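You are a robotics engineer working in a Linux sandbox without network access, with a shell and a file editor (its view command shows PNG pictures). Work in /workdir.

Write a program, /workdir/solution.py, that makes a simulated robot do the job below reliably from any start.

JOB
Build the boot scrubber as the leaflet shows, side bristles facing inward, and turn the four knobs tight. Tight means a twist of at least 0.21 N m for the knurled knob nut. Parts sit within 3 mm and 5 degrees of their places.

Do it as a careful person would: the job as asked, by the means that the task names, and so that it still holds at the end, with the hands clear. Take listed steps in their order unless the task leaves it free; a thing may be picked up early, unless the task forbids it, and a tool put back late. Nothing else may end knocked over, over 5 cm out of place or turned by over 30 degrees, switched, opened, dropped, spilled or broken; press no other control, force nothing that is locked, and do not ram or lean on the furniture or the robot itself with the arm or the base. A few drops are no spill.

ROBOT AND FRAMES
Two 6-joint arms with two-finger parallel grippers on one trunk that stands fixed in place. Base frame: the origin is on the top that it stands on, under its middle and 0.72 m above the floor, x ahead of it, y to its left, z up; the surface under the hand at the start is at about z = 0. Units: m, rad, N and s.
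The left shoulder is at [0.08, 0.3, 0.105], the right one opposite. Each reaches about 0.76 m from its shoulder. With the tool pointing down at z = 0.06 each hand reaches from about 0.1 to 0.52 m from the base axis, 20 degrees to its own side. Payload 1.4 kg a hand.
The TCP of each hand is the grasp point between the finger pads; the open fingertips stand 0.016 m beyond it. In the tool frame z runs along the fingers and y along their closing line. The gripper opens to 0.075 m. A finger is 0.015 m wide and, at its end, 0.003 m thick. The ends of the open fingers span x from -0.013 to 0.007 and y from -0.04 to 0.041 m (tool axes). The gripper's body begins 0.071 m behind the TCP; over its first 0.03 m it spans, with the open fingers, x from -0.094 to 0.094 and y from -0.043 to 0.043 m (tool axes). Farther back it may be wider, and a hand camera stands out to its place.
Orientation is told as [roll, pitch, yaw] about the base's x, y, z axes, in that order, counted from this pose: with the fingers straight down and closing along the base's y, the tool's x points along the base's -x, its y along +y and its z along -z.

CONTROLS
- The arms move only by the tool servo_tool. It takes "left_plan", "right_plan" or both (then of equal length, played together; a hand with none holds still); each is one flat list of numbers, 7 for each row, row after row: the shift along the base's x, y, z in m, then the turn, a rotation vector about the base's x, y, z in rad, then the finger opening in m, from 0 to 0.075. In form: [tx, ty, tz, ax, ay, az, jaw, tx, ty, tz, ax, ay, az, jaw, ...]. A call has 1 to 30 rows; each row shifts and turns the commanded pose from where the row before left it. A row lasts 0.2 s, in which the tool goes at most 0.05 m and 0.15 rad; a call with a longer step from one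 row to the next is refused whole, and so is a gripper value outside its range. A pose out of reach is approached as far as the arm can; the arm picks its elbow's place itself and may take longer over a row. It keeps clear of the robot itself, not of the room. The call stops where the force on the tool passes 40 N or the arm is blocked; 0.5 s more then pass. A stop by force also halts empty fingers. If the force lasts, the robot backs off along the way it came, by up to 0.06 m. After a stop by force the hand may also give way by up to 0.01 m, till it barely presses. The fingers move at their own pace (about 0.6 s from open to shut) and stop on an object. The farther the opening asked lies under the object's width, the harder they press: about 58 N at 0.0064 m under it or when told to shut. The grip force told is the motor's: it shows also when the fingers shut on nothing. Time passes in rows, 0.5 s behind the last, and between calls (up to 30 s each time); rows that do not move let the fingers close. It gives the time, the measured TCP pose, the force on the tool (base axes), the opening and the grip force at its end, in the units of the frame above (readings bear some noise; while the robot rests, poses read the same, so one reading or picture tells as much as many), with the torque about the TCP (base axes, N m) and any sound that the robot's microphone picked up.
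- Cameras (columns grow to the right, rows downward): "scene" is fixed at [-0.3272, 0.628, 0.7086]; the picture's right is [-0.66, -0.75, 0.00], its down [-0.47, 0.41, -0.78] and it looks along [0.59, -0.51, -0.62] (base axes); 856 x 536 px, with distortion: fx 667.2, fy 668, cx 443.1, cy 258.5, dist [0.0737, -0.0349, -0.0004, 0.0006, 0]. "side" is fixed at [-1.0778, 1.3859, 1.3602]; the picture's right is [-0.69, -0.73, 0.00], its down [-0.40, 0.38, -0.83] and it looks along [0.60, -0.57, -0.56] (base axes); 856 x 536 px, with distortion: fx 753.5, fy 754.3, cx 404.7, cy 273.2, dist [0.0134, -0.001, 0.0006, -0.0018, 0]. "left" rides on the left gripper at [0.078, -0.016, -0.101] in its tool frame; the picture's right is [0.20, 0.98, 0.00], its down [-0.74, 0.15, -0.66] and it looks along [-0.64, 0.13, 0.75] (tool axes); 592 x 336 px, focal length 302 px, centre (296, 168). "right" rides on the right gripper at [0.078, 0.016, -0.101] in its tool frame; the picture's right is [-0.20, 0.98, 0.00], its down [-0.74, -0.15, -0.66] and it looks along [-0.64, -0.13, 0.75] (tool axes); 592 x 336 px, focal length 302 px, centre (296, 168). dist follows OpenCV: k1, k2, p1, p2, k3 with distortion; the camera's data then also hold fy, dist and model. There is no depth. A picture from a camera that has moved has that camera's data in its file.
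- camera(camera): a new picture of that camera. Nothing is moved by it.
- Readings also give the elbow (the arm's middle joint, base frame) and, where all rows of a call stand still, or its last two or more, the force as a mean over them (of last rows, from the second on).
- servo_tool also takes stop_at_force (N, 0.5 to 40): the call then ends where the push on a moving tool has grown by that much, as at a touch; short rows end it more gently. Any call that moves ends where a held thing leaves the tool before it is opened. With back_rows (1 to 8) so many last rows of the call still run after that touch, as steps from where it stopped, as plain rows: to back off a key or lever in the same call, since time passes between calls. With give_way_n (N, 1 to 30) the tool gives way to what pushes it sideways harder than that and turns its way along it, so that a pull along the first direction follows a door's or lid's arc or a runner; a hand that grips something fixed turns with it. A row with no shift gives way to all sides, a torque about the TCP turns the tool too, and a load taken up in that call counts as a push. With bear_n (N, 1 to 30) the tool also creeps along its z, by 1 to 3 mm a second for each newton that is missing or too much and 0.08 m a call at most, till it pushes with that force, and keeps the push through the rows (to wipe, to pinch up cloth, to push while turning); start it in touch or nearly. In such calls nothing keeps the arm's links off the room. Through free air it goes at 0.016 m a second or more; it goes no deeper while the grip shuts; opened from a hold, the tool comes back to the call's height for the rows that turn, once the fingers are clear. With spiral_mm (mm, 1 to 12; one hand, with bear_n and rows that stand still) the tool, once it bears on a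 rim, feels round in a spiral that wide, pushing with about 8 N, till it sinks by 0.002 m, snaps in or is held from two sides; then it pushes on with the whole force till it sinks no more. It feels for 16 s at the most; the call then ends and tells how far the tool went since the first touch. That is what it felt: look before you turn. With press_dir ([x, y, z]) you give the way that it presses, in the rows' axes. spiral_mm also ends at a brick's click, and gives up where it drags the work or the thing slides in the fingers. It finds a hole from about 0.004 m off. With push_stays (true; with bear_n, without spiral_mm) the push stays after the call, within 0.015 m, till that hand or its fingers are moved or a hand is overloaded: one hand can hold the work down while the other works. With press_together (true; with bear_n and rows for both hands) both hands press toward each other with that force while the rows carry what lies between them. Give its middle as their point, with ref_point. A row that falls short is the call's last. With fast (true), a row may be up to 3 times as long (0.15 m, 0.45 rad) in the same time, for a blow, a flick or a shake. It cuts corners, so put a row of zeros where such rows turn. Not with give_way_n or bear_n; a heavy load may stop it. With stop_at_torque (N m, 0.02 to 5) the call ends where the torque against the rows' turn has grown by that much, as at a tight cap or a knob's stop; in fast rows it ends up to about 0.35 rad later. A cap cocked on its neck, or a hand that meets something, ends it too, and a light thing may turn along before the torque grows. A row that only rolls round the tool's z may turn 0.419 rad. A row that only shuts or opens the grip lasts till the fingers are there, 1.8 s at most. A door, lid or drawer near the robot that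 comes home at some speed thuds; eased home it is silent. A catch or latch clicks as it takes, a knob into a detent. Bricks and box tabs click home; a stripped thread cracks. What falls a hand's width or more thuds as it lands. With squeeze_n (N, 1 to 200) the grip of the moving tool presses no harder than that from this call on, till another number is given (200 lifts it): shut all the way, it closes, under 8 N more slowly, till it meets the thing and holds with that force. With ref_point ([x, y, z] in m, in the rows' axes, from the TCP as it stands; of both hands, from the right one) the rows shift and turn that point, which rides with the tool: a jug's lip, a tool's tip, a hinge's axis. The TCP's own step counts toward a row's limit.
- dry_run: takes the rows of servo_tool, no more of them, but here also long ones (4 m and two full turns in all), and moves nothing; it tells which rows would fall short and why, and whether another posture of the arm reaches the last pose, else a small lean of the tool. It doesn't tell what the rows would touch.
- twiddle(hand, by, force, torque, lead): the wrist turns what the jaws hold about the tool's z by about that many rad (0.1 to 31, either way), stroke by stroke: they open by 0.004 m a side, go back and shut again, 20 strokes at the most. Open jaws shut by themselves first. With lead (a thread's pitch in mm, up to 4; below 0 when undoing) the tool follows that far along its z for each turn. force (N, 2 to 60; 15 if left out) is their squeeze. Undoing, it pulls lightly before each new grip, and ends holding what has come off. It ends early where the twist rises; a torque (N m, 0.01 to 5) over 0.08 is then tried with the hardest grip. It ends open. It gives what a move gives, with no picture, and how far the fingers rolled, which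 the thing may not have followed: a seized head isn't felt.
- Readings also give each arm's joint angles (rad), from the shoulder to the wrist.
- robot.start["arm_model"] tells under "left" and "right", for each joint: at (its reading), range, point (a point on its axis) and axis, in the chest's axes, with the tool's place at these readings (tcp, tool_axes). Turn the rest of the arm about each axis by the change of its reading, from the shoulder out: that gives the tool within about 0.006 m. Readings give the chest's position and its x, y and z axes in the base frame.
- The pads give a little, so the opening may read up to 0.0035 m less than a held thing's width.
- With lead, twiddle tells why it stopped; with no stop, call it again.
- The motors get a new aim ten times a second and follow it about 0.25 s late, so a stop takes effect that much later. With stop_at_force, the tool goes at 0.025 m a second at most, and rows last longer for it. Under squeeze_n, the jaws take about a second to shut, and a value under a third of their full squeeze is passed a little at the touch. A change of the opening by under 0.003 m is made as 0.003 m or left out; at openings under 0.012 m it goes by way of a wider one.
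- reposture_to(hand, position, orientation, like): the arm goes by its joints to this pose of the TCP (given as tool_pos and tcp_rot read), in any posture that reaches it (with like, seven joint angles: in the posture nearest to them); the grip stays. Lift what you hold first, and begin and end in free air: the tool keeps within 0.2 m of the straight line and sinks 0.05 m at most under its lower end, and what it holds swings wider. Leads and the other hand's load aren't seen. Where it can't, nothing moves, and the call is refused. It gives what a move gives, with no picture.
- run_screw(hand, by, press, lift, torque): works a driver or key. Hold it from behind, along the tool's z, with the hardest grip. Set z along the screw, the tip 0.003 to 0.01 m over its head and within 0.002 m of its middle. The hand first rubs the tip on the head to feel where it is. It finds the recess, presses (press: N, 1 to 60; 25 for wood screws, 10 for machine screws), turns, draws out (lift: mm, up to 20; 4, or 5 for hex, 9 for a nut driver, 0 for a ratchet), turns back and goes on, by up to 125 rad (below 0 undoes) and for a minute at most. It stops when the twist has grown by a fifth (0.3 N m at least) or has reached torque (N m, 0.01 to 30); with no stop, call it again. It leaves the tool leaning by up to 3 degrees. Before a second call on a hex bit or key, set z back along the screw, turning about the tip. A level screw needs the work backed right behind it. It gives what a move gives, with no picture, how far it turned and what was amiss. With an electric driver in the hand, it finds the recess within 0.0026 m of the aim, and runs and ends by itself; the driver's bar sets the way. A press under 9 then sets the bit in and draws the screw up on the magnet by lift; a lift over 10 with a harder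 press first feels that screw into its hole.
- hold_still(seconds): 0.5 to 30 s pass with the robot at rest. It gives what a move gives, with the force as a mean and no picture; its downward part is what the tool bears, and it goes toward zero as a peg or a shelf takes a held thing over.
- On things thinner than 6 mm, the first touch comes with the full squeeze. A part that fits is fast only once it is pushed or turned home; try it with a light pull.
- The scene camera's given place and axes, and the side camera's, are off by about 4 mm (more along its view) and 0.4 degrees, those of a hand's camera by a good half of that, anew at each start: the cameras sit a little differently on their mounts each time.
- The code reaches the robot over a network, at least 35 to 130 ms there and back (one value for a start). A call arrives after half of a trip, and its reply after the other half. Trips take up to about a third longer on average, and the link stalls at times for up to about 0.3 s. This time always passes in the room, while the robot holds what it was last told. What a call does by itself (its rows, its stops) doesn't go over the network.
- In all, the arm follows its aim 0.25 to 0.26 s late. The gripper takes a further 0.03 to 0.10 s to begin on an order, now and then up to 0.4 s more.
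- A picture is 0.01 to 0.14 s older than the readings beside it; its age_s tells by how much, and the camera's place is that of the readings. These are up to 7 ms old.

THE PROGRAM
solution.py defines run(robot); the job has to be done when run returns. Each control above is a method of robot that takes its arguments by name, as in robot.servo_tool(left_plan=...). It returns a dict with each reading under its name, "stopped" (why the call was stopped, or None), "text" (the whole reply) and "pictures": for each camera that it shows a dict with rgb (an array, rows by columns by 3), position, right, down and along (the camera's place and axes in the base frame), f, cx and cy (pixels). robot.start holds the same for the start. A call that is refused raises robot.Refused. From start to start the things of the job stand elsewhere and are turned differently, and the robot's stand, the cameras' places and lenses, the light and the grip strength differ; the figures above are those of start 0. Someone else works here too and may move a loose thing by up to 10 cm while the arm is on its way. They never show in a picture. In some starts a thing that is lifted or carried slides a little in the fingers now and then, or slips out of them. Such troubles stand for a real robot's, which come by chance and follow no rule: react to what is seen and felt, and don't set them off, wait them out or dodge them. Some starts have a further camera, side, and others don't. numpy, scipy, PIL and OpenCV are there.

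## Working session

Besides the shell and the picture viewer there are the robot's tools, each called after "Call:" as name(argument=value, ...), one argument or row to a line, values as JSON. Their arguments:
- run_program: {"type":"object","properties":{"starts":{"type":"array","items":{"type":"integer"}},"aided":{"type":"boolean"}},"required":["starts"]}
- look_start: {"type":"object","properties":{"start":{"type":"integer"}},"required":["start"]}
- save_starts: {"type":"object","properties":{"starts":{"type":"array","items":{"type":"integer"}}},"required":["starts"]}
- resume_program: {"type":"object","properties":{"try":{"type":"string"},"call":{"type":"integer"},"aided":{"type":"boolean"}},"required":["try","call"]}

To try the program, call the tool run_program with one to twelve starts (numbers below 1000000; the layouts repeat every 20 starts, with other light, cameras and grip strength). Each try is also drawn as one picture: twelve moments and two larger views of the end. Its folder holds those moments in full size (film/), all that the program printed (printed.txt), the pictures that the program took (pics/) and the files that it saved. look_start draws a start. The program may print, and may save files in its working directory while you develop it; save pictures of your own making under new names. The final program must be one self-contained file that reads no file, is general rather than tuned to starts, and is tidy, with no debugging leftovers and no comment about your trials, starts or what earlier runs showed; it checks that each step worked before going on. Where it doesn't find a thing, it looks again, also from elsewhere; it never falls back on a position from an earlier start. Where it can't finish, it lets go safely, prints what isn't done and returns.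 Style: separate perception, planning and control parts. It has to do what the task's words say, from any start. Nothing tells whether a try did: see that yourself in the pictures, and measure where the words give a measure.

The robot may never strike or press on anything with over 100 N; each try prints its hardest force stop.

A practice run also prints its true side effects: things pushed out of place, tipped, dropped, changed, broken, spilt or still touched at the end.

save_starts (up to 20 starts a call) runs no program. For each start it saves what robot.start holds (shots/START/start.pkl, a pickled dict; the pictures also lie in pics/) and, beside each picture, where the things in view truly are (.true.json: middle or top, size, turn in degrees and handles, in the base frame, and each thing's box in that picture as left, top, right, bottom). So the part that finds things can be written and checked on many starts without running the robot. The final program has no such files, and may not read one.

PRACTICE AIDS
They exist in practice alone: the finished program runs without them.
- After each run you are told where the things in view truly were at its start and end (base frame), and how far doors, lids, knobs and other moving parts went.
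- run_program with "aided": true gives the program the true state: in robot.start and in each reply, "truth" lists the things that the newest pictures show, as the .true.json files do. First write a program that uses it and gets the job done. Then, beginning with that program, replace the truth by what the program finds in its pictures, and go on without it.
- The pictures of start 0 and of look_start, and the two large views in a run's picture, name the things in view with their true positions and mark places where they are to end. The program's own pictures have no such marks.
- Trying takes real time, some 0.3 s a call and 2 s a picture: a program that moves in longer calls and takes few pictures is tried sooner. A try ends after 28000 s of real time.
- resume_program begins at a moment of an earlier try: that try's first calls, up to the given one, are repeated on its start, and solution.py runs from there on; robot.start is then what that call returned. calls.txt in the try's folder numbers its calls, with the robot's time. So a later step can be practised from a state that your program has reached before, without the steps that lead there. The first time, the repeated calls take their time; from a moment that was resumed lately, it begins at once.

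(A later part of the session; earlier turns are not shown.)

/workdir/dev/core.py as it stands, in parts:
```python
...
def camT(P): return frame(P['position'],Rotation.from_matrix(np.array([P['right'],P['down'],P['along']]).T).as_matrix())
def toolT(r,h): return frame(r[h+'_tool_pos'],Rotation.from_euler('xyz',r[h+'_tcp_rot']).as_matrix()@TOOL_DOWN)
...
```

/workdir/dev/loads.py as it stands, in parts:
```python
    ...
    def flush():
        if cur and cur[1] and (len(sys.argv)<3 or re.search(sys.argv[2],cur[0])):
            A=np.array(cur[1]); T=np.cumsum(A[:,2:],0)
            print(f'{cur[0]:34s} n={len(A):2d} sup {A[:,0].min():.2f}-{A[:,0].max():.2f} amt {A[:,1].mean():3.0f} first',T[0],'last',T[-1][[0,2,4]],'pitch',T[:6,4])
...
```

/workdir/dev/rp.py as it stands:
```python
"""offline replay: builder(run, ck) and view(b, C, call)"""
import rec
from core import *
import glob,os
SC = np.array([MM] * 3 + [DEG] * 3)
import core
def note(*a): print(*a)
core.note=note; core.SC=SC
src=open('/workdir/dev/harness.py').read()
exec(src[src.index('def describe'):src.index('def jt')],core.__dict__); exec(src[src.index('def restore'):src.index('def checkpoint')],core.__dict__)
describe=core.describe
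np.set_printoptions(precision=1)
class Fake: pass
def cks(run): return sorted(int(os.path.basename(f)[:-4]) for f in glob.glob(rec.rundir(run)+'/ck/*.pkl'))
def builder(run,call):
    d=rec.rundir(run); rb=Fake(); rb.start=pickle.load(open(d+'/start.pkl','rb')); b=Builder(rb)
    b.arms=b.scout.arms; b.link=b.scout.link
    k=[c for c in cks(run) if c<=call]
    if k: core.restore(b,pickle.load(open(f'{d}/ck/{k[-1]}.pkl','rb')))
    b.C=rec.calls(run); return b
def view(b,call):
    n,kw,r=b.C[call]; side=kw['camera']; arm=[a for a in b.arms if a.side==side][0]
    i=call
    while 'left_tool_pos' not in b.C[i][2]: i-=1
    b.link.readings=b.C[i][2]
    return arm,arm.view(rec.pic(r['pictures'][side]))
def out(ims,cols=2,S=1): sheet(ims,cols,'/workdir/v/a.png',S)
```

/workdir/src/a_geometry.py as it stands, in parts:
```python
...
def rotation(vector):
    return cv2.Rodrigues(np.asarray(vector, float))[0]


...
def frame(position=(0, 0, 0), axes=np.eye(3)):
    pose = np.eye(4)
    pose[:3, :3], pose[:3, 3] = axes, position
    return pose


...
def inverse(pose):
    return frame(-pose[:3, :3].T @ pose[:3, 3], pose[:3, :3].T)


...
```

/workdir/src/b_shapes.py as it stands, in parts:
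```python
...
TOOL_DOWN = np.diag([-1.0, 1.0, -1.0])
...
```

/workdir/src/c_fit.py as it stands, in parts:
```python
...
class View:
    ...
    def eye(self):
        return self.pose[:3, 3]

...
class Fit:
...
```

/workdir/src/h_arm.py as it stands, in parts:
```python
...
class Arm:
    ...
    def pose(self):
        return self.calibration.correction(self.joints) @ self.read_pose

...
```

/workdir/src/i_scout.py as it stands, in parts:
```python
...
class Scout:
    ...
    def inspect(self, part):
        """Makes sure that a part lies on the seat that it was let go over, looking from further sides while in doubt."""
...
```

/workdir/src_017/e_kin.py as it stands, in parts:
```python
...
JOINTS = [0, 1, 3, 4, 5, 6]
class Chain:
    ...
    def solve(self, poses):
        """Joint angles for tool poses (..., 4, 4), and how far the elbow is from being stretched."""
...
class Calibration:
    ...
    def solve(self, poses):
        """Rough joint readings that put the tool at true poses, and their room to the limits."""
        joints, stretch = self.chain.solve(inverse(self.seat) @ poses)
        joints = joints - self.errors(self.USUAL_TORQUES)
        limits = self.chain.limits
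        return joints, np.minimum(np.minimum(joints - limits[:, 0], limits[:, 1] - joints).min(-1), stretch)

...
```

```bash
cd /workdir && cat src/c_fit.py src/d_find.py
```

```text
# =============================================================================
# Perception: fitting shapes to the edges in pictures
# =============================================================================

def camera_pose(picture):
    axes = np.transpose([picture["right"], picture["down"], picture["along"]])
    return frame(picture["position"], Rotation.from_matrix(axes).as_matrix())


def sample(image, pixels):
    """The image's values at an array (rows, columns, 2) of places."""
    places = np.ascontiguousarray(pixels, np.float32)
    return cv2.remap(image, places, None, cv2.INTER_LINEAR, borderMode=cv2.BORDER_REPLICATE)


def edge_field(image, blur):
    """Edges as complex numbers that turn twice as fast as they do, so that texture cancels out."""
    image = np.log(cv2.GaussianBlur(image, (0, 0), 0.7) + 15)
    slopes = (cv2.Sobel(image, -1, 1, 0) + 1j * cv2.Sobel(image, -1, 0, 1)) / 8
    edges = (slopes ** 2).mean(2)
    edges /= np.abs(edges) + 0.035 ** 2
    return cv2.GaussianBlur(edges.real, (0, 0), blur) + 1j * cv2.GaussianBlur(edges.imag, (0, 0), blur)


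class View:
    """A picture with the pose of its camera and the (shape, pose) pairs that rode along with it."""

    def __init__(self, picture, pose, riders=()):
        self.image = picture["rgb"].astype(np.float32)
        self.focal, self.centre = picture["f"], np.array([picture["cx"], picture["cy"]]) - 0.5
        self.size = np.array(self.image.shape[1::-1])
        self.pose, self.riders = pose, list(riders)
        if "dist" in picture:
            lens, ideal = (np.c_[[self.focal, 0, 0], [0, fy, 0], [*self.centre, 1]] for fy in (picture["fy"], self.focal))
            self.image = cv2.undistort(self.image, lens, np.array(picture["dist"]), None, ideal)

    @property
    def eye(self):
        return self.pose[:3, 3]

    def project(self, points):
        local = (points - self.eye) @ self.pose[:3, :3]
        return self.centre + self.focal * local[..., :2] / np.maximum(local[..., 2:], 1e-3)

    def frames(self, pixels, border=4):
        return ((pixels > border) & (pixels < self.size - 1 - border)).all(-1)

    def shows(self, points, bodies=()):
        """Which points are in the picture and hidden by neither the bodies nor the riders."""
        shown = self.frames(self.project(points))
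        rays = points[shown] - self.eye
        low, high = (self.eye + pick(rays, 0, initial=0) for pick in (np.min, np.max))
        for shape, pose in [*self.riders, *bodies]:
            corners = carry(pose, shape.box)
            if shown.any() and (corners.min(0) < high).all() and (corners.max(0) > low).all():
                back = inverse(pose)
                shown[shown] = ~shape.hides(carry(back, self.eye), carry(back, points[shown]))
        return shown

    @cached_property
    def clear(self):
        """For each pixel, 1 if it looks past the riders and 0 if not."""
        columns, rows = np.meshgrid(*[np.arange(3, size, 6) for size in self.size])
        rays = np.c_[(np.c_[columns.ravel(), rows.ravel()] - self.centre) / self.focal, np.ones(rows.size)]
        shown = self.shows(carry(self.pose, rays)).reshape(rows.shape).astype(np.float32)
        return cv2.resize(cv2.erode(shown, None), tuple(self.size))


@dataclass
class Outline:
    """The edge points of a shape that one view should show."""
    points: np.ndarray      # in the shape's frame
    pixels: np.ndarray
    normals: np.ndarray     # across the edge, in the picture, away from the solid
    shaded: np.ndarray      # where it is known to get brighter along the normal
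    weights: np.ndarray     # the share of an independent measurement that each is worth
    colour: callable        # that shows behind the other edges, if one is known


def outline(view, shape, pose, bodies=()):
    sight = unit(carry(inverse(pose), view.eye) - shape.points)
    face, flank = (shape.faces * sight).sum(1), (shape.flanks * sight).sum(1)
    crease = ((shape.faces * shape.flanks).sum(1) < 0.8) & (face > 0.05) & (flank > 0.05)
    rim = (face > 0) != (flank > 0)
    relief, bore, dark = shape.looks == "relief", shape.looks == "bore", shape.looks == "dark"
    wanted = np.where(relief, (flank > 0.15) & (np.abs(shape.faces[:, 2]) > 0.9), rim | (crease & ~dark))
    wanted = np.where(bore | (shape.looks == "opening"), face > 0.2, wanted)
    index = np.flatnonzero(wanted)
    index = index[view.shows(carry(pose, shape.points[index]), [(shape, pose), *bodies])]
    points = shape.points[index]

    def moved(offsets):
        return view.project(carry(pose, points + offsets))

    pixels = moved(0)
    along = (moved(shape.steps[index] / 10) - pixels) * 10
    normals = unit(along[:, ::-1] * [-1, 1])
    inward = np.where((relief | bore)[index, None], shape.inward[index], -shape.faces[index] - shape.flanks[index])
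    normals[((moved(inward * 0.1 * MM) - pixels) * normals).sum(1) > 0] *= -1
    weights = np.minimum(np.linalg.norm(along, axis=1) / 4, 1)
    return Outline(points, pixels, normals, (relief | bore | dark)[index], weights, shape.vivid and shape.colour)


def find_edges(view, line, width):
    """For each point of an outline: how far across it the picture's edge lies, and how clear that is."""
    span = np.ceil(2.5 * width + 2)
    offsets = np.arange(-span, span + 0.25, 0.5)
    across = line.pixels[:, None] + offsets[:, None] * line.normals[:, None]
    along = (line.normals[:, ::-1] * [-1, 1])[:, None]
    profiles = np.mean([sample(view.image, across + step * along) for step in (-1.3, 0, 1.3)], 0)
    slopes = 2 * gaussian_filter1d(profiles, 1.2, axis=1, order=1, mode="nearest")
    shaded = line.shaded[:, None]
    strength = np.where(shaded, np.maximum(slopes.mean(2), 0), np.sqrt((slopes ** 2).mean(2)))
    strength /= profiles.mean((1, 2))[:, None] + 20
    inner = strength[:, 1:-1]
    peaks = (inner >= strength[:, :-2]) & (inner > strength[:, 2:])
    if line.colour:
        behind = line.colour(cv2.cvtColor(profiles, cv2.COLOR_RGB2HSV))[:, np.maximum(np.arange(1, len(offsets) - 1) - 4, 0)]
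        peaks &= shaded | (behind > 0.3)
    merit = peaks * np.minimum(inner, 0.08 + 0.2 * inner) * np.exp(-0.5 * (offsets[1:-1] / (1.5 * width)) ** 2)
    rows, best = np.arange(len(merit)), merit.argmax(1) + 1
    before, peak, after = (strength[rows, best + step] for step in (-1, 0, 1))
    clarity = np.clip((peak - 0.015) / 0.04, 0, 1) * (merit.max(1) > 0)
    refined = offsets[best] + 0.25 * (before - after) / np.minimum(before - 2 * peak + after, -1e-9)
    return np.where(clarity > 0, refined, 0), clarity


@dataclass
class Fit:
    pose: np.ndarray
    information: np.ndarray     # what the pictures tell about a twist in the shape's frame
    found: np.ndarray           # the edge points that are there, by the shape's axis that they lie across
    wanted: np.ndarray          # those that should be
    merit: float = 0.0          # of a find in a search

    @property
    def amount(self):
        return self.found.sum()

    @property
    def support(self):
        """The share of the expected edges that are there."""
        return self.amount / max(self.wanted.sum(), 1e-9)

    @property
    def weakest(self):
        """That share across the axis where it is least."""
        return ((self.found + 1) / (self.wanted + 1.3)).min()


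NARROW, WIDE = (4, 3, 2, 1.3, 1, 1), (6, 4, 3, 2, 1.3, 1, 1)        # pixels within which edges are sought, round by round


def fit_shape(shape, pose, prior, views, bodies=(), widths=NARROW, expected=None):
    """Moves a shape from `pose` till its edges lie on those of the views.

    `prior` is the covariance of the pose about `expected` (by default the given pose).
    """
    anchor, stiffness = inverse(pose if expected is None else expected), np.linalg.inv(prior)
    result = Fit(pose, np.zeros((6, 6)), np.zeros(3), np.zeros(3))
    for width in widths:
        matches = []
        for view in views:
            line = outline(view, shape, pose, bodies)
            if len(line.points):
                offsets, clarity = find_edges(view, line, width)
                matches.append((view, line, (line.pixels * line.normals).sum(1) + offsets, clarity * line.weights))
        if not matches:
            break
        for _ in range(3):
            information, pull, found, wanted = np.zeros((6, 6)), np.zeros(6), np.zeros(3), np.zeros(3)
            for view, line, goals, weights in matches:
                relative = inverse(view.pose) @ pose
                local = carry(relative, line.points)
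                depth = np.maximum(local[:, 2:], 1e-3)
                reach = (local[:, :2] / depth * line.normals).sum(1, keepdims=True)
                misses = goals - line.normals @ view.centre - view.focal * reach[:, 0]
                slopes = (view.focal / depth * np.c_[line.normals, -reach]) @ relative[:3, :3]
                jacobian = np.c_[slopes, np.cross(line.points, slopes)]
                trust = weights / (1 + (misses / (0.5 * width)) ** 2) / width ** 2
                information += jacobian.T @ (jacobian * trust[:, None])
                pull += jacobian.T @ (trust * misses)
                found += (weights * np.exp(-0.5 * (misses / 0.8) ** 2)) @ unit(slopes) ** 2
                wanted += line.weights @ unit(slopes) ** 2
            step = np.linalg.solve(information + stiffness, pull - stiffness @ to_twist(anchor @ pose))
            pose = pose @ from_twist(step)
        result = Fit(pose, information, found, wanted)
    return result


# =============================================================================
# Perception: searching pictures for things
# =============================================================================

LIKELY, SURE = 0.13, 0.3        # merits of a find


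def snap(view, shape, pose, bodies, reach, count):
    """Poses up to `reach` pixels off the given one in the picture that match its edges best."""
    line = outline(view, shape, pose, bodies)
    if len(line.points) < 10:
        return []
    edges = edge_field(view.image, 1.5) * view.clear
    steps = np.arange(-reach, reach + 1, 3)
    shifts = np.stack(np.meshgrid(steps, steps), -1).reshape(-1, 1, 2)
    rolls, scores = [rotation(UP * angle) for angle in np.arange(-8, 9, 2) * DEG], []
    for roll in rolls:
        pixels = (line.pixels - view.centre) @ roll[:2, :2].T + view.centre + shifts
        wanted = line.weights * (line.normals @ roll[:2, :2].T @ [1, 1j]) ** 2
        scores.append(sample(edges.real, pixels) @ wanted.real + sample(edges.imag, pixels) @ wanted.imag)
    best, poses = np.max(scores, 0), []
    for _ in range(count):
        index = best.argmax()
        right, down = shifts[index, 0] / view.focal * 0.9
        motion = rotation([-down, right, 0]) @ rolls[np.argmax(scores, 0)[index]]
        poses.append(view.pose @ frame(axes=motion) @ inverse(view.pose) @ pose)
        best[np.abs(shifts - shifts[index]).max((1, 2)) < 13] = -np.inf
    return poses


class Assembly:
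    """The scrubber's base with the side brushes that are on it, to be fitted to a view as one."""

    PLAY = spread((0.8, 0.8, 0.5), (0.6, 0.2, 0.3))    # of a brush on its studs

    def __init__(self, base, parts):
        self.base = base
        brushes = [part for part in parts if part.fitted and part.kind.shape.vivid and len(part.kind.holes)]
        self.pieces = [(brush.kind.shape, inverse(base) @ brush.pose, self.PLAY, [part.body for part in parts if part is not brush])
                       for brush in sorted(brushes, key=lambda brush: -brush.middle[2])]
        self.pieces.append((BASE, np.eye(4), 0, [part.body for part in parts]))

    def fit(self, view, doubt, start=None):
        """The base's pose, of which `doubt` is the covariance beforehand. Each piece that shows narrows it for the next."""
        pose, found, wanted = self.base, 0, 0
        for shape, place, play, bodies in self.pieces:
            change = adjoint(inverse(place))
            prior = change @ doubt @ change.T + play
            first, widths = (pose, NARROW) if start is None else (start, WIDE)
            fit = fit_shape(shape, first @ place, prior, [view], bodies, widths, pose @ place)
            found, wanted = found + fit.found, wanted + fit.wanted
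            if fit.support > 0.65 and fit.amount > 15 or shape is BASE:
                gain = doubt @ change.T @ np.linalg.inv(prior)
                pose, start = pose @ from_twist(gain @ to_twist(inverse(pose @ place) @ fit.pose)), None
                doubt = doubt - gain @ (prior - np.linalg.inv(fit.information + np.linalg.inv(prior))) @ gain.T
        return Fit(pose, fit.information, found, wanted)

    def search(self, view, doubt, reach):
        """The best fit that lies within `reach` pixels of where the base is expected."""
        starts = [pose @ inverse(place) for shape, place, _, bodies in self.pieces
                  for pose in snap(view, shape, self.base @ place, bodies, reach, 3 if shape is BASE else 1)]
        return max((self.fit(view, doubt, start) for start in [self.base, *starts]), key=lambda fit: fit.support)


class Chart:
    """Views laid over each other as if seen from above, to look for a shape at every place and heading."""

    CELL = 2 * MM
    STOREY = 4 * MM

    def __init__(self, views, area):
        self.views = views
        self.size = [fft.next_fast_len(int(extent / self.CELL)) for extent in area[1] - area[0]]
        self.grid = area[0] + self.CELL * np.stack(np.meshgrid(*map(np.arange, self.size), indexing="ij"), -1)
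        self.layers, self.spectra = {}, {}

    def layer(self, storey):
        """The edges and the colours (HSV) at one height."""
        if storey not in self.layers:
            points = np.dstack([self.grid, np.full(self.size, storey * self.STOREY)])
            edges, colours, total = 0, 0, 1e-3
            for view in self.views:
                pixels, rays = view.project(points), view.eye - points
                distance = np.linalg.norm(rays, axis=-1)
                weight = (sample(view.clear, pixels) * (rays[..., 2] / distance ** 2) ** 2).astype(np.float32)
                image = sample(view.image, pixels)
                edges = edges + weight * edge_field(image, 0.8)
                colours, total = colours + weight[..., None] * image, total + weight
            self.layers[storey] = edges / total, cv2.cvtColor(colours / total[..., None], cv2.COLOR_RGB2HSV)
        return self.layers[storey]

    def spectrum(self, storey, colour):
        if (storey, colour) not in self.spectra:
            edges, colours = self.layer(storey)
            self.spectra[storey, colour] = fft.fft2(colour(colours) if colour else edges)
        return self.spectra[storey, colour]

    def match(self, points, values, colour=None):
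        """For a stencil of values at points: how well it fits the edges, or a colour, when shifted to each place."""
        storeys = np.round(points[:, 2] / self.STOREY).astype(int)
        cells = np.round(points[:, :2] / self.CELL).astype(int) % self.size
        total = 0
        for storey in np.unique(storeys):
            stencil = np.zeros(self.size, np.complex64)
            np.add.at(stencil, tuple(cells[storeys == storey].T), values[storeys == storey])
            total = total + self.spectrum(storey, colour) * fft.fft2(stencil).conj()
        return fft.ifft2(total).real / np.abs(values).sum()

    def scores(self, shape, rest, headings):
        """At each place the best score of the shape, lying as at `rest` but turned, and the heading that has it."""
        sky = carry(inverse(rest), 10 * UP)
        sharp = (shape.faces * shape.flanks).sum(1) < 0.8
        upward = np.maximum(shape.faces @ rest[2, :3], shape.flanks @ rest[2, :3]) > 0.1
        outer = (shape.faces @ rest[2, :3] > 0) != (shape.flanks @ rest[2, :3] > 0)
        seen = ((sharp & upward) | outer) & ~shape.hides(sky, shape.points)
        rim, along = carry(rest, shape.points[seen]), shape.steps[seen] @ rest[:3, :3].T
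        across = along[:, 0] - 1j * along[:, 1]
        across = across ** 2 / (np.abs(across) + 1e-9)
        top = carry(rest, shape.skin[~shape.hides(sky, shape.skin)])
        top[:, 2] = np.median(top[:, 2])
        best, which = np.full(self.size, -np.inf), np.zeros(self.size)
        for angle in headings:
            spin = turn(UP, angle)
            score = self.match(carry(spin, rim), across * np.exp(-2j * angle))
            score *= self.match(carry(spin, top), np.ones(len(top)), shape.colour)
            which[score > best] = angle
            best = np.maximum(best, score)
        return best, which

    def peaks(self, shape, rest, headings, count):
        """The best places, as (score, pose)."""
        if shape.colour(self.layer(5)[1]).sum() < 20:
            return []
        best, which = self.scores(shape, rest, headings)
        cells = np.argwhere(best >= cv2.dilate(best, np.ones((9, 9), np.uint8)))
        cells = sorted(map(tuple, cells), key=lambda cell: -best[cell])[:count]
        return [(best[cell], level(*self.grid[cell], 0, which[cell]) @ rest) for cell in cells]


def settled(kind, pose):
    """A fitted pose of a loose part, put level if it nearly lies as it would on a level top."""
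    middle = carry(pose, kind.shape.middle)
    if kind.phases and abs(pose[2, 2]) < 0.9:
        pose = pose @ turn(UP, np.arctan2(-pose[2, 1], -pose[2, 0]))
    ups = np.array([(pose @ symmetry)[:3, :3] @ way.pose[2, :3] for symmetry in kind.symmetries for way in kind.rests])
    levelled = turn_about(middle, np.cross(ups[ups[:, 2].argmax()], UP)) @ pose
    change = np.linalg.norm(carry(levelled, kind.shape.corners) - carry(pose, kind.shape.corners), axis=1).max()
    return levelled if change < 3 * MM else pose


def spot(kind, chart, bodies, count, floors):
    """Fits of parts of a kind that stand clear of the bodies and of each other, the most convincing first."""
    fits, found = [], []
    for way in kind.rests:
        if not kind.phases and sum(fit.merit > SURE for fit in found) >= count:
            break
        candidates = [peak for floor in floors
                      for peak in chart.peaks(kind.shape, shift(z=floor) @ way.pose, way.headings, 4 * count + 8)]
        tried = []
        for score, pose in sorted(candidates, key=lambda pair: -pair[0]):
            if score < 0.8 * LIKELY or len(tried) >= 2 * count + 4:
                break
            if not overlaps(kind.shape, pose, bodies) and sum(overlaps(kind.shape, pose, [body]) for body in tried) < 2:
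                tried.append((kind.shape, pose))
                fit = fit_shape(kind.shape, pose, spread(4, 6), chart.views, bodies, widths=(4, 3, 2, 1.5, 1.3))
                sunk = -carry(fit.pose, kind.shape.corners)[:, 2].min() > 6 * MM
                fit.merit = 0 if sunk else score * fit.support
                fits.append(fit)
        found = []
        for fit in sorted(fits, key=lambda fit: -fit.merit):
            if not overlaps(kind.shape, fit.pose, [*bodies, *[(kind.shape, other.pose) for other in found]]):
                found.append(fit)
    return [fit for fit in found if fit.merit > LIKELY]


def locate(kind, pose, prior, views, bodies, tries=8):
    """The best fit of a part near a pose. It is tried from further starts till it is convincing."""
    starts = np.random.default_rng(0).multivariate_normal(np.zeros(6), 2 * prior, tries) * (np.arange(tries) > 0)[:, None]
    fits = []
    for start in starts:
        for phase in kind.phases or [0]:
            spin = turn(UP, phase)
            doubt = adjoint(spin).T @ prior @ adjoint(spin) + spread(0, (0, 0, 20 * (len(kind.phases) > 1)))
            fits.append(fit_shape(kind.shape, pose @ from_twist(start) @ spin, doubt, views, bodies, WIDE, pose @ spin))
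        best = max(fits, key=lambda fit: fit.support * fit.amount)
        if best.support > 0.7:
            break
    if kind.phases:
        best.pose = frame(best.pose[:3, 3], rotation(np.cross(pose[:3, 2], best.pose[:3, 2])) @ pose[:3, :3])
    return best
```

```bash
cd /workdir && cat src/d_kit.py; grep -n "def \|^class " src/e_kin.py src/f_plan.py src/g_transfer.py; cat dev/core.py
```

```text
# =============================================================================
# The kit: how its parts lie, how they can be held, and where they go
# =============================================================================

@dataclass(eq=False)
class Grasp:
    pose: np.ndarray        # of the tool, in the part's frame
    width: float
    cost: float = 0.0
    precise: bool = True    # whether the part can be fitted when it is held so


@dataclass(eq=False)
class Rest:
    """A way to lie on a level top."""
    pose: np.ndarray
    headings: np.ndarray    # those that look different
    leans: tuple = ()       # (axis, degrees) by which the part may be off when it is let go to lie so


@dataclass(eq=False)
class Kind:
    name: str
    shape: Shape
    rests: list
    symmetries: np.ndarray
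    grasps: list
    seats: list             # poses in the frame of the scrubber's base
    holes: np.ndarray       # where the studs enter
    phases: tuple = ()      # of a round part: turns about its axis to try in fits

    @property
    def marks(self):
        """The points by which the part is lined up."""
        return self.holes if len(self.holes) else np.array([[-0.1, 0, 0], [0.1, 0, 0]])

    @property
    def entry(self):
        """The height at which the part first meets the scrubber."""
        return STUD_TOP * MM if len(self.holes) else RIB_TOP * MM


@dataclass(eq=False)
class Part:
    kind: Kind
    pose: np.ndarray
    fitted: bool = False
    tight: bool = False

    @property
    def body(self):
        return self.kind.shape, self.pose

    @property
    def middle(self):
        return carry(self.pose, self.kind.shape.middle)


def rest(shape, axis, degrees, period, step, leans=()):
    tipped = turn(axis, degrees * DEG)
    pose = frame(-np.r_[carry(tipped, shape.middle)[:2], carry(tipped, shape.corners)[:, 2].min()]) @ tipped
    return Rest(pose, np.arange(0, period, step) * DEG, leans)


def grasps(point, depth, width, tilts, cost=0.0, roll=0, spin=0, precise=True):
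    """Grasps with the fingertips `depth` beyond a point (mm), tilted about their closing line (degrees).

    Without roll and spin they come from above and close along y, with the camera towards -x.
    """
    centre = frame(np.multiply(point, MM)) @ turn(X_AXIS, roll * DEG) @ turn(UP, spin * DEG)
    return [Grasp(centre @ turn(Y_AXIS, -tilt * DEG) @ frame(axes=TOOL_DOWN) @ shift(z=depth * MM - FINGERTIP),
                  width * MM, cost + 0.4 * min(abs(tilt) / 45, 1) ** 2, precise) for tilt in tilts]


def spins(step):
    return np.array([turn(UP, angle * DEG) for angle in range(0, 360, step)])


def on_studs(height):
    return [shift(x * MM, y * MM, height * MM) for x, y in STUDS]


def righting(point, width, roll):
    """Grasps on a long part that has fallen over, by which it can be tipped."""
    return [grasp for spin in (0, 180) for x in (-25, 25)
            for grasp in grasps(np.add(point, (x, 0, 0)), 8, width, (0, 20), 1, roll, spin, precise=False)]


def side_brush(name, shape, height):
    holds = [grasp for spin, sign in ((0, -1), (180, 1)) for x, cost in ((0, 0.4), (20, 0.1), (40, 0))
             for grasp in grasps((sign * x, 14, 20), 9, 52, LONG_TILTS, cost, spin=spin)]
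    holds += [grasp for spin in (0, 180) for grasp in grasps((0, 14, 22), 6, 52, (0, 12, 25), 0.7, spin=spin)]
    return Kind(
        f"{name} side brush", shape,
        [rest(shape, X_AXIS, 0, 360, 3, (*LEVEL, (X_AXIS, 38), (X_AXIS, -45))), rest(shape, X_AXIS, 90, 180, 3),
         rest(shape, X_AXIS, -90, 180, 3)], np.array([np.eye(4), turn_about(shape.middle, Y_AXIS * np.pi)]),
        holds + righting((0, 30, 16), 24, -90) + righting((0, -2, 16), 32, 90),
        [level(0, y * MM, height * MM, yaw) for y, yaw in ((-100, 0), (100, np.pi))],
        np.array([[-85, 0, 0], [85, 0, 0]]) * MM)


LONG_TILTS = (-25, -12, 0, 12, 22, 32, 40)
ROUND_TILTS = (-90, -65, -52, -45, -36, -25, -12, 0, 12, 25, 36, 45, 52, 65, 90)
LEVEL = ((X_AXIS, 0),)
NEARLY_LEVEL = (*LEVEL, (Y_AXIS, 9), (Y_AXIS, -9))
TOPPLING = (*LEVEL, (X_AXIS, 42), (X_AXIS, 48))

SOLE = Kind(
    "red sole brush", SOLE_BRUSH,
    [rest(SOLE_BRUSH, X_AXIS, 0, 180, 3, TOPPLING), rest(SOLE_BRUSH, X_AXIS, 90, 360, 3, TOPPLING[1:]),
     rest(SOLE_BRUSH, X_AXIS, 180, 180, 3)], spins(180),
    [grasp for x, cost in ((-30, 0), (0, 0), (30, 0.4)) for grasp in grasps((x, 0, 29), 9, 31, LONG_TILTS, cost)]
    + righting((0, 12, 20), 40, -90) + righting((0, 0, 5), 40, 180),
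    [shift(0, y * MM, 10 * MM) for y in (-50, 0, 50)], np.zeros((0, 3)))
BAR = Kind(
    "scraper bar", SCRAPER_BAR,
    [rest(SCRAPER_BAR, X_AXIS, 0, 180, 2, TOPPLING), rest(SCRAPER_BAR, X_AXIS, 113, 360, 3),
     rest(SCRAPER_BAR, X_AXIS, 22, 360, 3)], spins(180),
    [grasp for x, cost in ((-50, 0), (-28, 0.2), (0, 0.7)) for grasp in grasps((x, 0, 19), 8, 3, LONG_TILTS, cost)]
    + [grasp for spin in (0, 180) for grasp in grasps((0, 7, 1.7), 4, 3.4, (0,), 1, roll=-90, spin=spin, precise=False)],
    [level(x * MM, 0, 26 * MM, np.pi / 2) for x in (85, -85)], np.array([[-100, 0, 0], [100, 0, 0]]) * MM)
SPACER = Kind(
    "sleeve", SLEEVE, [rest(SLEEVE, X_AXIS, 0, 1, 1, NEARLY_LEVEL), rest(SLEEVE, Y_AXIS, 90, 180, 15, LEVEL)],
    np.concatenate([spins(15), spins(15) @ turn_about(SLEEVE.middle, Y_AXIS * np.pi)]),
    grasps((0, 0, 14), 9, 20, ROUND_TILTS[3:-3]) + grasps((0, 0, 18), 6, 20, (-12, 0, 12), 0.5)
    + grasps((0, 0, 12), 4, 20, (-65, -52, -45, 45, 52, 65), 0.3)
    + [grasp for y in (4, 6.5) for grasp in grasps((0, y, 12), 4, 24, (0,), y / 8, roll=-90, precise=False)],
    on_studs(30), np.zeros((1, 3)), phases=(0,))
BLUE_SIDE, YELLOW_SIDE = side_brush("blue", BLUE_BRUSH, 54.5), side_brush("yellow", YELLOW_BRUSH, 86.5)
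NUT = Kind(
    "knob", KNOB,
    [rest(KNOB, X_AXIS, 0, 60, 15, NEARLY_LEVEL), rest(KNOB, Y_AXIS, 90, 360, 20, (*LEVEL, (Y_AXIS, 15), (Y_AXIS, -15))),
     rest(KNOB, Y_AXIS, 180, 60, 15), rest(KNOB, Y_AXIS, 65, 360, 20)], spins(15),
    grasps((0, 0, 20), 9, 32, ROUND_TILTS[3:-3]) + grasps((0, 0, 20), 5, 32, ROUND_TILTS, 0.4, precise=False)
    + grasps((0, 0, 4.5), 5, 18, (-142, -135, -128, 128, 135, 142, 180), 0.5, precise=False),
    on_studs(118), np.zeros((1, 3)), phases=(0, 20 * DEG, -20 * DEG))
KINDS = (SOLE, BAR, SPACER, BLUE_SIDE, YELLOW_SIDE, NUT)       # in the leaflet's order


src/e_kin.py:8:class Chain:
src/e_kin.py:11:    def __init__(self, model, chest):
src/e_kin.py:24:    def forward(self, joints):
src/e_kin.py:33:    def solve(self, poses):
src/e_kin.py:54:class Calibration:
src/e_kin.py:70:    def __init__(self, chain):
src/e_kin.py:74:    def forget(self):
src/e_kin.py:79:    def seat(self):
src/e_kin.py:83:    def yaw(self):
src/e_kin.py:87:    def torques(self, joints):
src/e_kin.py:95:    def errors(self, torques):
src/e_kin.py:98:    def correction(self, joints):
src/e_kin.py:103:    def solve(self, poses):
src/e_kin.py:110:    def tool(self, joints):
src/e_kin.py:114:    def reading(self, pose):
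src/e_kin.py:119:    def camera(self, joints, read):
src/e_kin.py:122:    def sensitivity(self, joints, camera, target):
src/e_kin.py:132:    def doubt(self, joints, camera, target):
src/e_kin.py:137:    def record(self, joints, camera, fit):
src/e_kin.py:142:    def lesson(self, joints, camera, base):
src/e_kin.py:148:    def learn(self, base):
src/f_plan.py:8:class Terrain:
src/f_plan.py:15:    def __init__(self, bodies):
src/f_plan.py:36:    def room(self, poses, points):
src/f_plan.py:50:class Scene:
src/f_plan.py:53:    def __init__(self, feet):
src/f_plan.py:61:    def marks(self):
src/f_plan.py:65:    def bodies(self, *without):
src/f_plan.py:69:    def terrain(self, *without):
src/f_plan.py:72:    def move_base(self, pose):
src/f_plan.py:78:    def vacate(self, place):
src/f_plan.py:82:    def loose(self, kind):
src/f_plan.py:85:    def fitted(self, *kinds):
src/f_plan.py:88:    def astray(self, part):
src/f_plan.py:92:    def open_seats(self, kind):
src/f_plan.py:97:    def missing(self):
src/f_plan.py:102:def lowest(poses, points):
src/f_plan.py:106:def drawn_back(tools, distance):
src/f_plan.py:113:class Reach:
src/f_plan.py:119:    def __init__(self, calibration, mount, view):
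src/f_plan.py:130:    def hand(self, opening):
src/f_plan.py:134:    def scatter(self, count):
src/f_plan.py:145:    def effort(self, start, ends):
src/f_plan.py:149:    def strain(self, tools, opening, terrain, floor=0.0, slack=4 * MM):
src/f_plan.py:162:    def hover(self, tool, least, most):
src/f_plan.py:167:    def above(self, tool, points, terrain):
src/f_plan.py:173:    def route(self, start, goal, points, terrain, margin=0.02):
src/f_plan.py:177:        def raised(joints, share):
src/f_plan.py:180:        def rooms(path):
src/f_plan.py:184:        def length(stops):
src/f_plan.py:205:    def sights(self, tools, points):
src/f_plan.py:215:    def best_lookouts(self, merits, terrain, margin, count=1):
src/g_transfer.py:13:class Stop:
src/g_transfer.py:22:class Transfer:
src/g_transfer.py:29:    def __init__(self, kind, scene, terrain):
src/g_transfer.py:34:    def seating(self, reach, grasp):
src/g_transfer.py:40:        def strain(poses):
src/g_transfer.py:61:    def takings(self, reach, grasp, poses, terrain, floor, wobbles=(0,)):
src/g_transfer.py:81:    def taking(self, reach, grasp, part, terrain):
src/g_transfer.py:91:    def lay_out_stages(self):
src/g_transfer.py:103:    def puttings(self, reach, grasp):
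src/g_transfer.py:123:    def putting(self, reach, grasp):
src/g_transfer.py:132:    def rate_stages(self, seatings):
src/g_transfer.py:143:    def choose(self, reaches, parts, setbacks):
src/g_transfer.py:152:        def best(onward):
src/g_transfer.py:162:    def destination(self, reach, grasp):
src/g_transfer.py:167:    def nearest_stage(self, reach, grasp):
src/g_transfer.py:174:class Stroke:
src/g_transfer.py:182:def longest_stroke(reaches, seat, terrain):
import glob,sys
sys.path.insert(0,'/workdir/dev')
for f in sorted(glob.glob('/workdir/src/[a-y]_*.py')): exec(compile(open(f).read(),f,'exec'))
from vw import sheet,bgr,load
import pickle,time
np.set_printoptions(linewidth=200,suppress=True,precision=3)
def camT(P): return frame(P['position'],Rotation.from_matrix(np.array([P['right'],P['down'],P['along']]).T).as_matrix())
def toolT(r,h): return frame(r[h+'_tool_pos'],Rotation.from_euler('xyz',r[h+'_tcp_rot']).as_matrix()@TOOL_DOWN)
def overlay(view,items,S=2,bodies=(),gamma=1,crop=None,txt=None):
    im=np.clip(255*(view.image[:,:,::-1]/255)**gamma,0,255).astype(np.uint8); im=cv2.resize(im,None,fx=S,fy=S,interpolation=cv2.INTER_CUBIC)
    for k,(shape,pose) in enumerate(items):
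        ln=outline(view,shape,pose,list(bodies)+[b for j,b in enumerate(items) if j!=k])
        if not len(ln.points): continue
        off,cl=find_edges(view,ln,1)
        for p,o,c in zip(ln.pixels,off,cl): cv2.circle(im,tuple(np.round(((p+.5)*S-.5)*16).astype(int)),14,(0,255,0) if (abs(o)<1 and c>.3) else (255,0,255),-1,cv2.LINE_AA,4)
    if crop is not None: im=im[int(crop[1]*S):int(crop[3]*S),int(crop[0]*S):int(crop[2]*S)].copy()
    if txt is not None: cv2.putText(im,str(txt),(3,im.shape[0]-6),0,0.6,(0,255,255),2)
    return im
def wire(im,view,shape,pose,S=1,col=(0,255,255)):
    for so in shape.solids:
        X=carry(pose,so.points); X=X[(X-view.eye)@view.pose[:3,2]>0.01]
        for p in view.project(X):
            if abs(p).max()<3000: cv2.circle(im,tuple(np.round(((p+.5)*S-.5)*16).astype(int)),12,col,-1,cv2.LINE_AA,4)
    return im
def hand_shape(opening):
    so=[]
    for s in(-1,1):
        i=s*opening/MM/2
        so+=[Solid(rectangle(-72,7,*sorted((i,i+s*25)),-70),rectangle(-7,7,*sorted((i,i+s*3)),16)),Solid(rectangle(-94,7,*sorted((i,i+s*25)),-72),rectangle(-70,6,*sorted((i,i+s*22)),-52))]
    return Shape(*so,block(-94,9,-42,42,-98,-69))
```

```bash
cd /workdir && sed -n 1,60p src/e_kin.py && cat > dev/mock.py <<'EOF'
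"""control-flow smoke test: ideal robot, perception stubbed"""
import sys
from rp import *
import core
run=sys.argv[1]; call=int(sys.argv[2])
b=builder(run,call)
core.jt=lambda a:''
core.checkpoint=lambda b:None
log=open('/tmp/mock.log','w'); N=[0]
def note(*a): print(N[0],*a,file=log); log.flush()
core.note=note
class Refused(Exception): pass
class Mock:
    Refused=Refused
    def __init__(s): s.r=dict(b.link.readings); s.start=b.link.robot.start; s.tw=0
    def camera(s,camera):
        N[0]+=1
        P=dict(s.start['pictures'][camera])
        if camera in('left','right'):
            T=toolT(s.r,camera)@inverse(toolT(s.start,camera))@camT(P)
            P.update(position=T[:3,3],right=T[:3,0],down=T[:3,1],along=T[:3,2])
        return dict(pictures={camera:P},text='')
    def servo_tool(s,**kw):
        N[0]+=1
        side='left' if 'left_plan' in kw else 'right'; arm=[a for a in b.arms if a.side==side][0]
        rows=np.reshape(kw[side+'_plan'],(-1,7)); T=toolT(s.r,side); stopped=None
        assert len(rows)<=30
        assert np.linalg.norm(rows[:,:3],axis=1).max()<=0.05 and np.linalg.norm(rows[:,3:6],axis=1).max()<=0.15,rows
        for row in rows: T=frame(T[:3,3]+row[:3],rotation(row[3:6])@T[:3,:3])
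        r=s.r=dict(s.r)
        r[side+'_tool_pos']=T[:3,3]; r[side+'_tcp_rot']=Rotation.from_matrix(T[:3,:3]@TOOL_DOWN.T).as_euler('xyz')
        q,m=arm.calibration.chain.solve(T)[:2]
        j=np.array(r[side+'_joint angles']); j[JOINTS]=q; r[side+'_joint angles']=j
        jaw=rows[-1,6]
        import inspect
        if jaw==0:
            w=r[side+'_opening']
            for f in inspect.stack():
                L=f.frame.f_locals
                if f.function=='pick': w=L['grasp'].width
                if f.function=='screw': w=0.032
            r[side+'_opening']=w
        else: r[side+'_opening']=jaw; s.tw=0
        if kw.get('stop_at_torque'):
            for f in inspect.stack():
                if f.function=='screw' and f.frame.f_locals['knob'].pose[2,3]<0.1183: stopped='torque'; s.tw=0.2
        elif s.tw: s.tw+=0.1
        r[side+'_wrist_torque']=[0,0,s.tw]
        r['stopped']=stopped; r['text']=''
        return r
b.link.robot=Mock()
core.fit_shape=lambda shape,pose,prior,views,bodies=(),widths=None,expected=None: Fit(pose if expected is None else expected,np.eye(6)*1e8,np.full(3,50.),np.full(3,55.))
b.scout.find_base=lambda:None
core.Builder=lambda r:b
t=time.time()
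core.run(b.link.robot); print('calls',N[0],'time',time.time()-t)
EOF
cd dev && ls ../runs/017_start9/ck | head -3; (time python mock.py 017_start9 $(ls ../runs/017_start9/ck | sed 's/.pkl//' | sort -n | sed -n 2p)) 2>&1 | tail -20; tail -30 /tmp/mock.log | cut -c1-200
```

```text
# =============================================================================
# Kinematics, and their calibration against the scrubber's base
# =============================================================================

JOINTS = [0, 1, 3, 4, 5, 6]


class Chain:
    """An arm as its readings tell it: a turntable, three pitch joints, a side swing and a roll."""

    def __init__(self, model, chest):
        self.rest = np.array(model["at"])[JOINTS]
        self.limits = np.array(model["range"])[JOINTS]
        self.points = np.array(model["point"])[JOINTS] + chest
        self.axes = unit(np.array(model["axis"])[JOINTS])
        self.tool = frame(model["tcp"] + chest, Rotation.from_matrix(np.transpose(model["tool_axes"])).as_matrix())
        self.foot = self.points[0]
        self.flat = np.r_[0, self.rest[1:4], np.pi / 2, 0]
        self.flat_tool, points, self.flat_axes = self.forward(self.flat)
        wrist = points[5] + self.flat_axes[5] * ((points[4] - points[5]) @ self.flat_axes[5])
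        self.wrist = carry(inverse(self.flat_tool), wrist)
        self.links = np.diff([p[0] + 1j * p[2] for p in (self.foot, *points[1:4], wrist)])

    def forward(self, joints):
        """The tool's pose, and a point on each joint's axis with that axis."""
        motion, points, axes = np.eye(4), [], []
        for point, axis, angle in zip(self.points, self.axes, joints - self.rest):
            points.append(carry(motion, point))
            axes.append(motion[:3, :3] @ axis)
            motion = motion @ turn_about(point, axis * angle)
        return motion @ self.tool, np.array(points), np.array(axes)

    def solve(self, poses):
        """Joint angles for tool poses (..., 4, 4), and how far the elbow is from being stretched."""
        side, along = poses[..., :3, 1], poses[..., :3, 2]
        wrist = poses[..., :3, 3] + poses[..., :3, :3] @ self.wrist - self.foot
        bearing = np.arctan2(wrist[..., 1], wrist[..., 0])
        outward = np.stack([np.cos(bearing), np.sin(bearing), 0 * bearing], -1)
        across = np.cross(UP, outward)
        pointing = (along * outward).sum(-1) + 1j * along[..., 2]
        pitch = -np.angle(pointing / (self.flat_tool[0, 2] + 1j * self.flat_tool[2, 2]))
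        base, upper, fore, last = self.links
        reach = np.hypot(wrist[..., 0], wrist[..., 1]) + 1j * wrist[..., 2] - base - last * np.exp(-1j * pitch)
        cosine = (abs(reach) ** 2 + abs(upper) ** 2 - abs(fore) ** 2) / (2 * abs(reach) * abs(upper))
        elbow = abs(upper) * np.exp(1j * (np.angle(reach) + np.arccos(np.clip(cosine, -1, 1))))
        first, second = -np.angle(elbow / upper), -np.angle((reach - elbow) / fore)
        swing = np.arcsin(np.clip((along * across).sum(-1), -1, 1))
        roll = np.arctan2((np.cross(across, side) * along).sum(-1), (across * side).sum(-1))
        signs = np.sign([self.flat_axes[0, 2], 1, 1, 1, self.flat_axes[4, 0], -self.flat_axes[5, 2]])
        joints = self.flat + signs * np.stack([bearing, first, second - first, pitch - second, swing, roll], -1)
        return joints, (0.98 - np.abs(cosine)) * 5


class Calibration:
    """Tells true poses from read ones, and learns to from views of the scrubber's base.

    The unknowns are the joints' zero errors (6), the sag of the pitch joints (3),
    the seat of the arm's foot (6) and the seat of the camera (6).
    """

1020.pkl
1035.pkl
1084.pkl
the left arm has no free way; trying again
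the left arm has no free way; trying again
the left arm has no free way; trying again
the left arm has no free way; trying again
the left arm has no free way; trying again
Giving up: the left arm has no free way. Not done: 2 x yellow side brush to fit, 4 x knob to fit, 4 x knob to turn tight.
the left arm has no free way; trying again
the left arm has no free way; trying again
the left arm has no free way; trying again
the left arm has no free way; trying again
The hands couldn't be taken clear: the left arm has no free way.
calls 266 time 42.59314465522766

real	0m44.783s
user	1m14.147s
sys	0m1.160s
243   load yellow side brush 1.0 0.91 150 [ 0. -0. -0.  0. -0.  0.]
248 confirm yellow side brush 0.91 0.91 150 [0. 0. 0.] [0. 0. 0.]
248 travel right [ 289.1 -409.5  274.3] 27
249 PICK left yellow side brush [ 44.9 125.   15. ] yaw -0 tilt 0 grasp 38 cost 0.3 0.1
249 travel left [ 86.4 125.   95.8] 28
252 confirm yellow side brush 0.91 0.91 150 [0. 0. 0.] [0. 0. 0.]
254 confirm yellow side brush 0.91 0.91 150 [0. 0. 0.] [0. 0. 0.]
255 down [ 0.1 -0.   0.   0.   0.  -0. ]
256 shut 52.0 52.0
258   load yellow side brush 2.0 0.91 150 [ 0.  0. -0. -0.  0.  0.]
258 TO True [330.6 158.5  86.5] 0.2
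258 travel left [289.1 144.5 176.4] None
258 SETBACK the left arm has no free way
259 travel left [256.  330.2  95.8] None
259 SETBACK in recovery the left arm has no free way
260 travel left [256.  330.2  95.8] None
260 SETBACK in recovery the left arm has no free way
261 travel left [256.  330.2  95.8] None
261 SETBACK in recovery the left arm has no free way
262 travel left [256.  330.2  95.8] None
262 SETBACK in recovery the left arm has no free way
262 FAILURE the left arm has no free way
263 travel left [256.  330.2  95.8] None
263 SETBACK in recovery the left arm has no free way
264 travel left [256.  330.2  95.8] None
264 SETBACK in recovery the left arm has no free way
265 travel left [256.  330.2  95.8] None
265 SETBACK in recovery the left arm has no free way
266 travel left [256.  330.2  95.8] None
266 SETBACK in recovery the left arm has no free way
```

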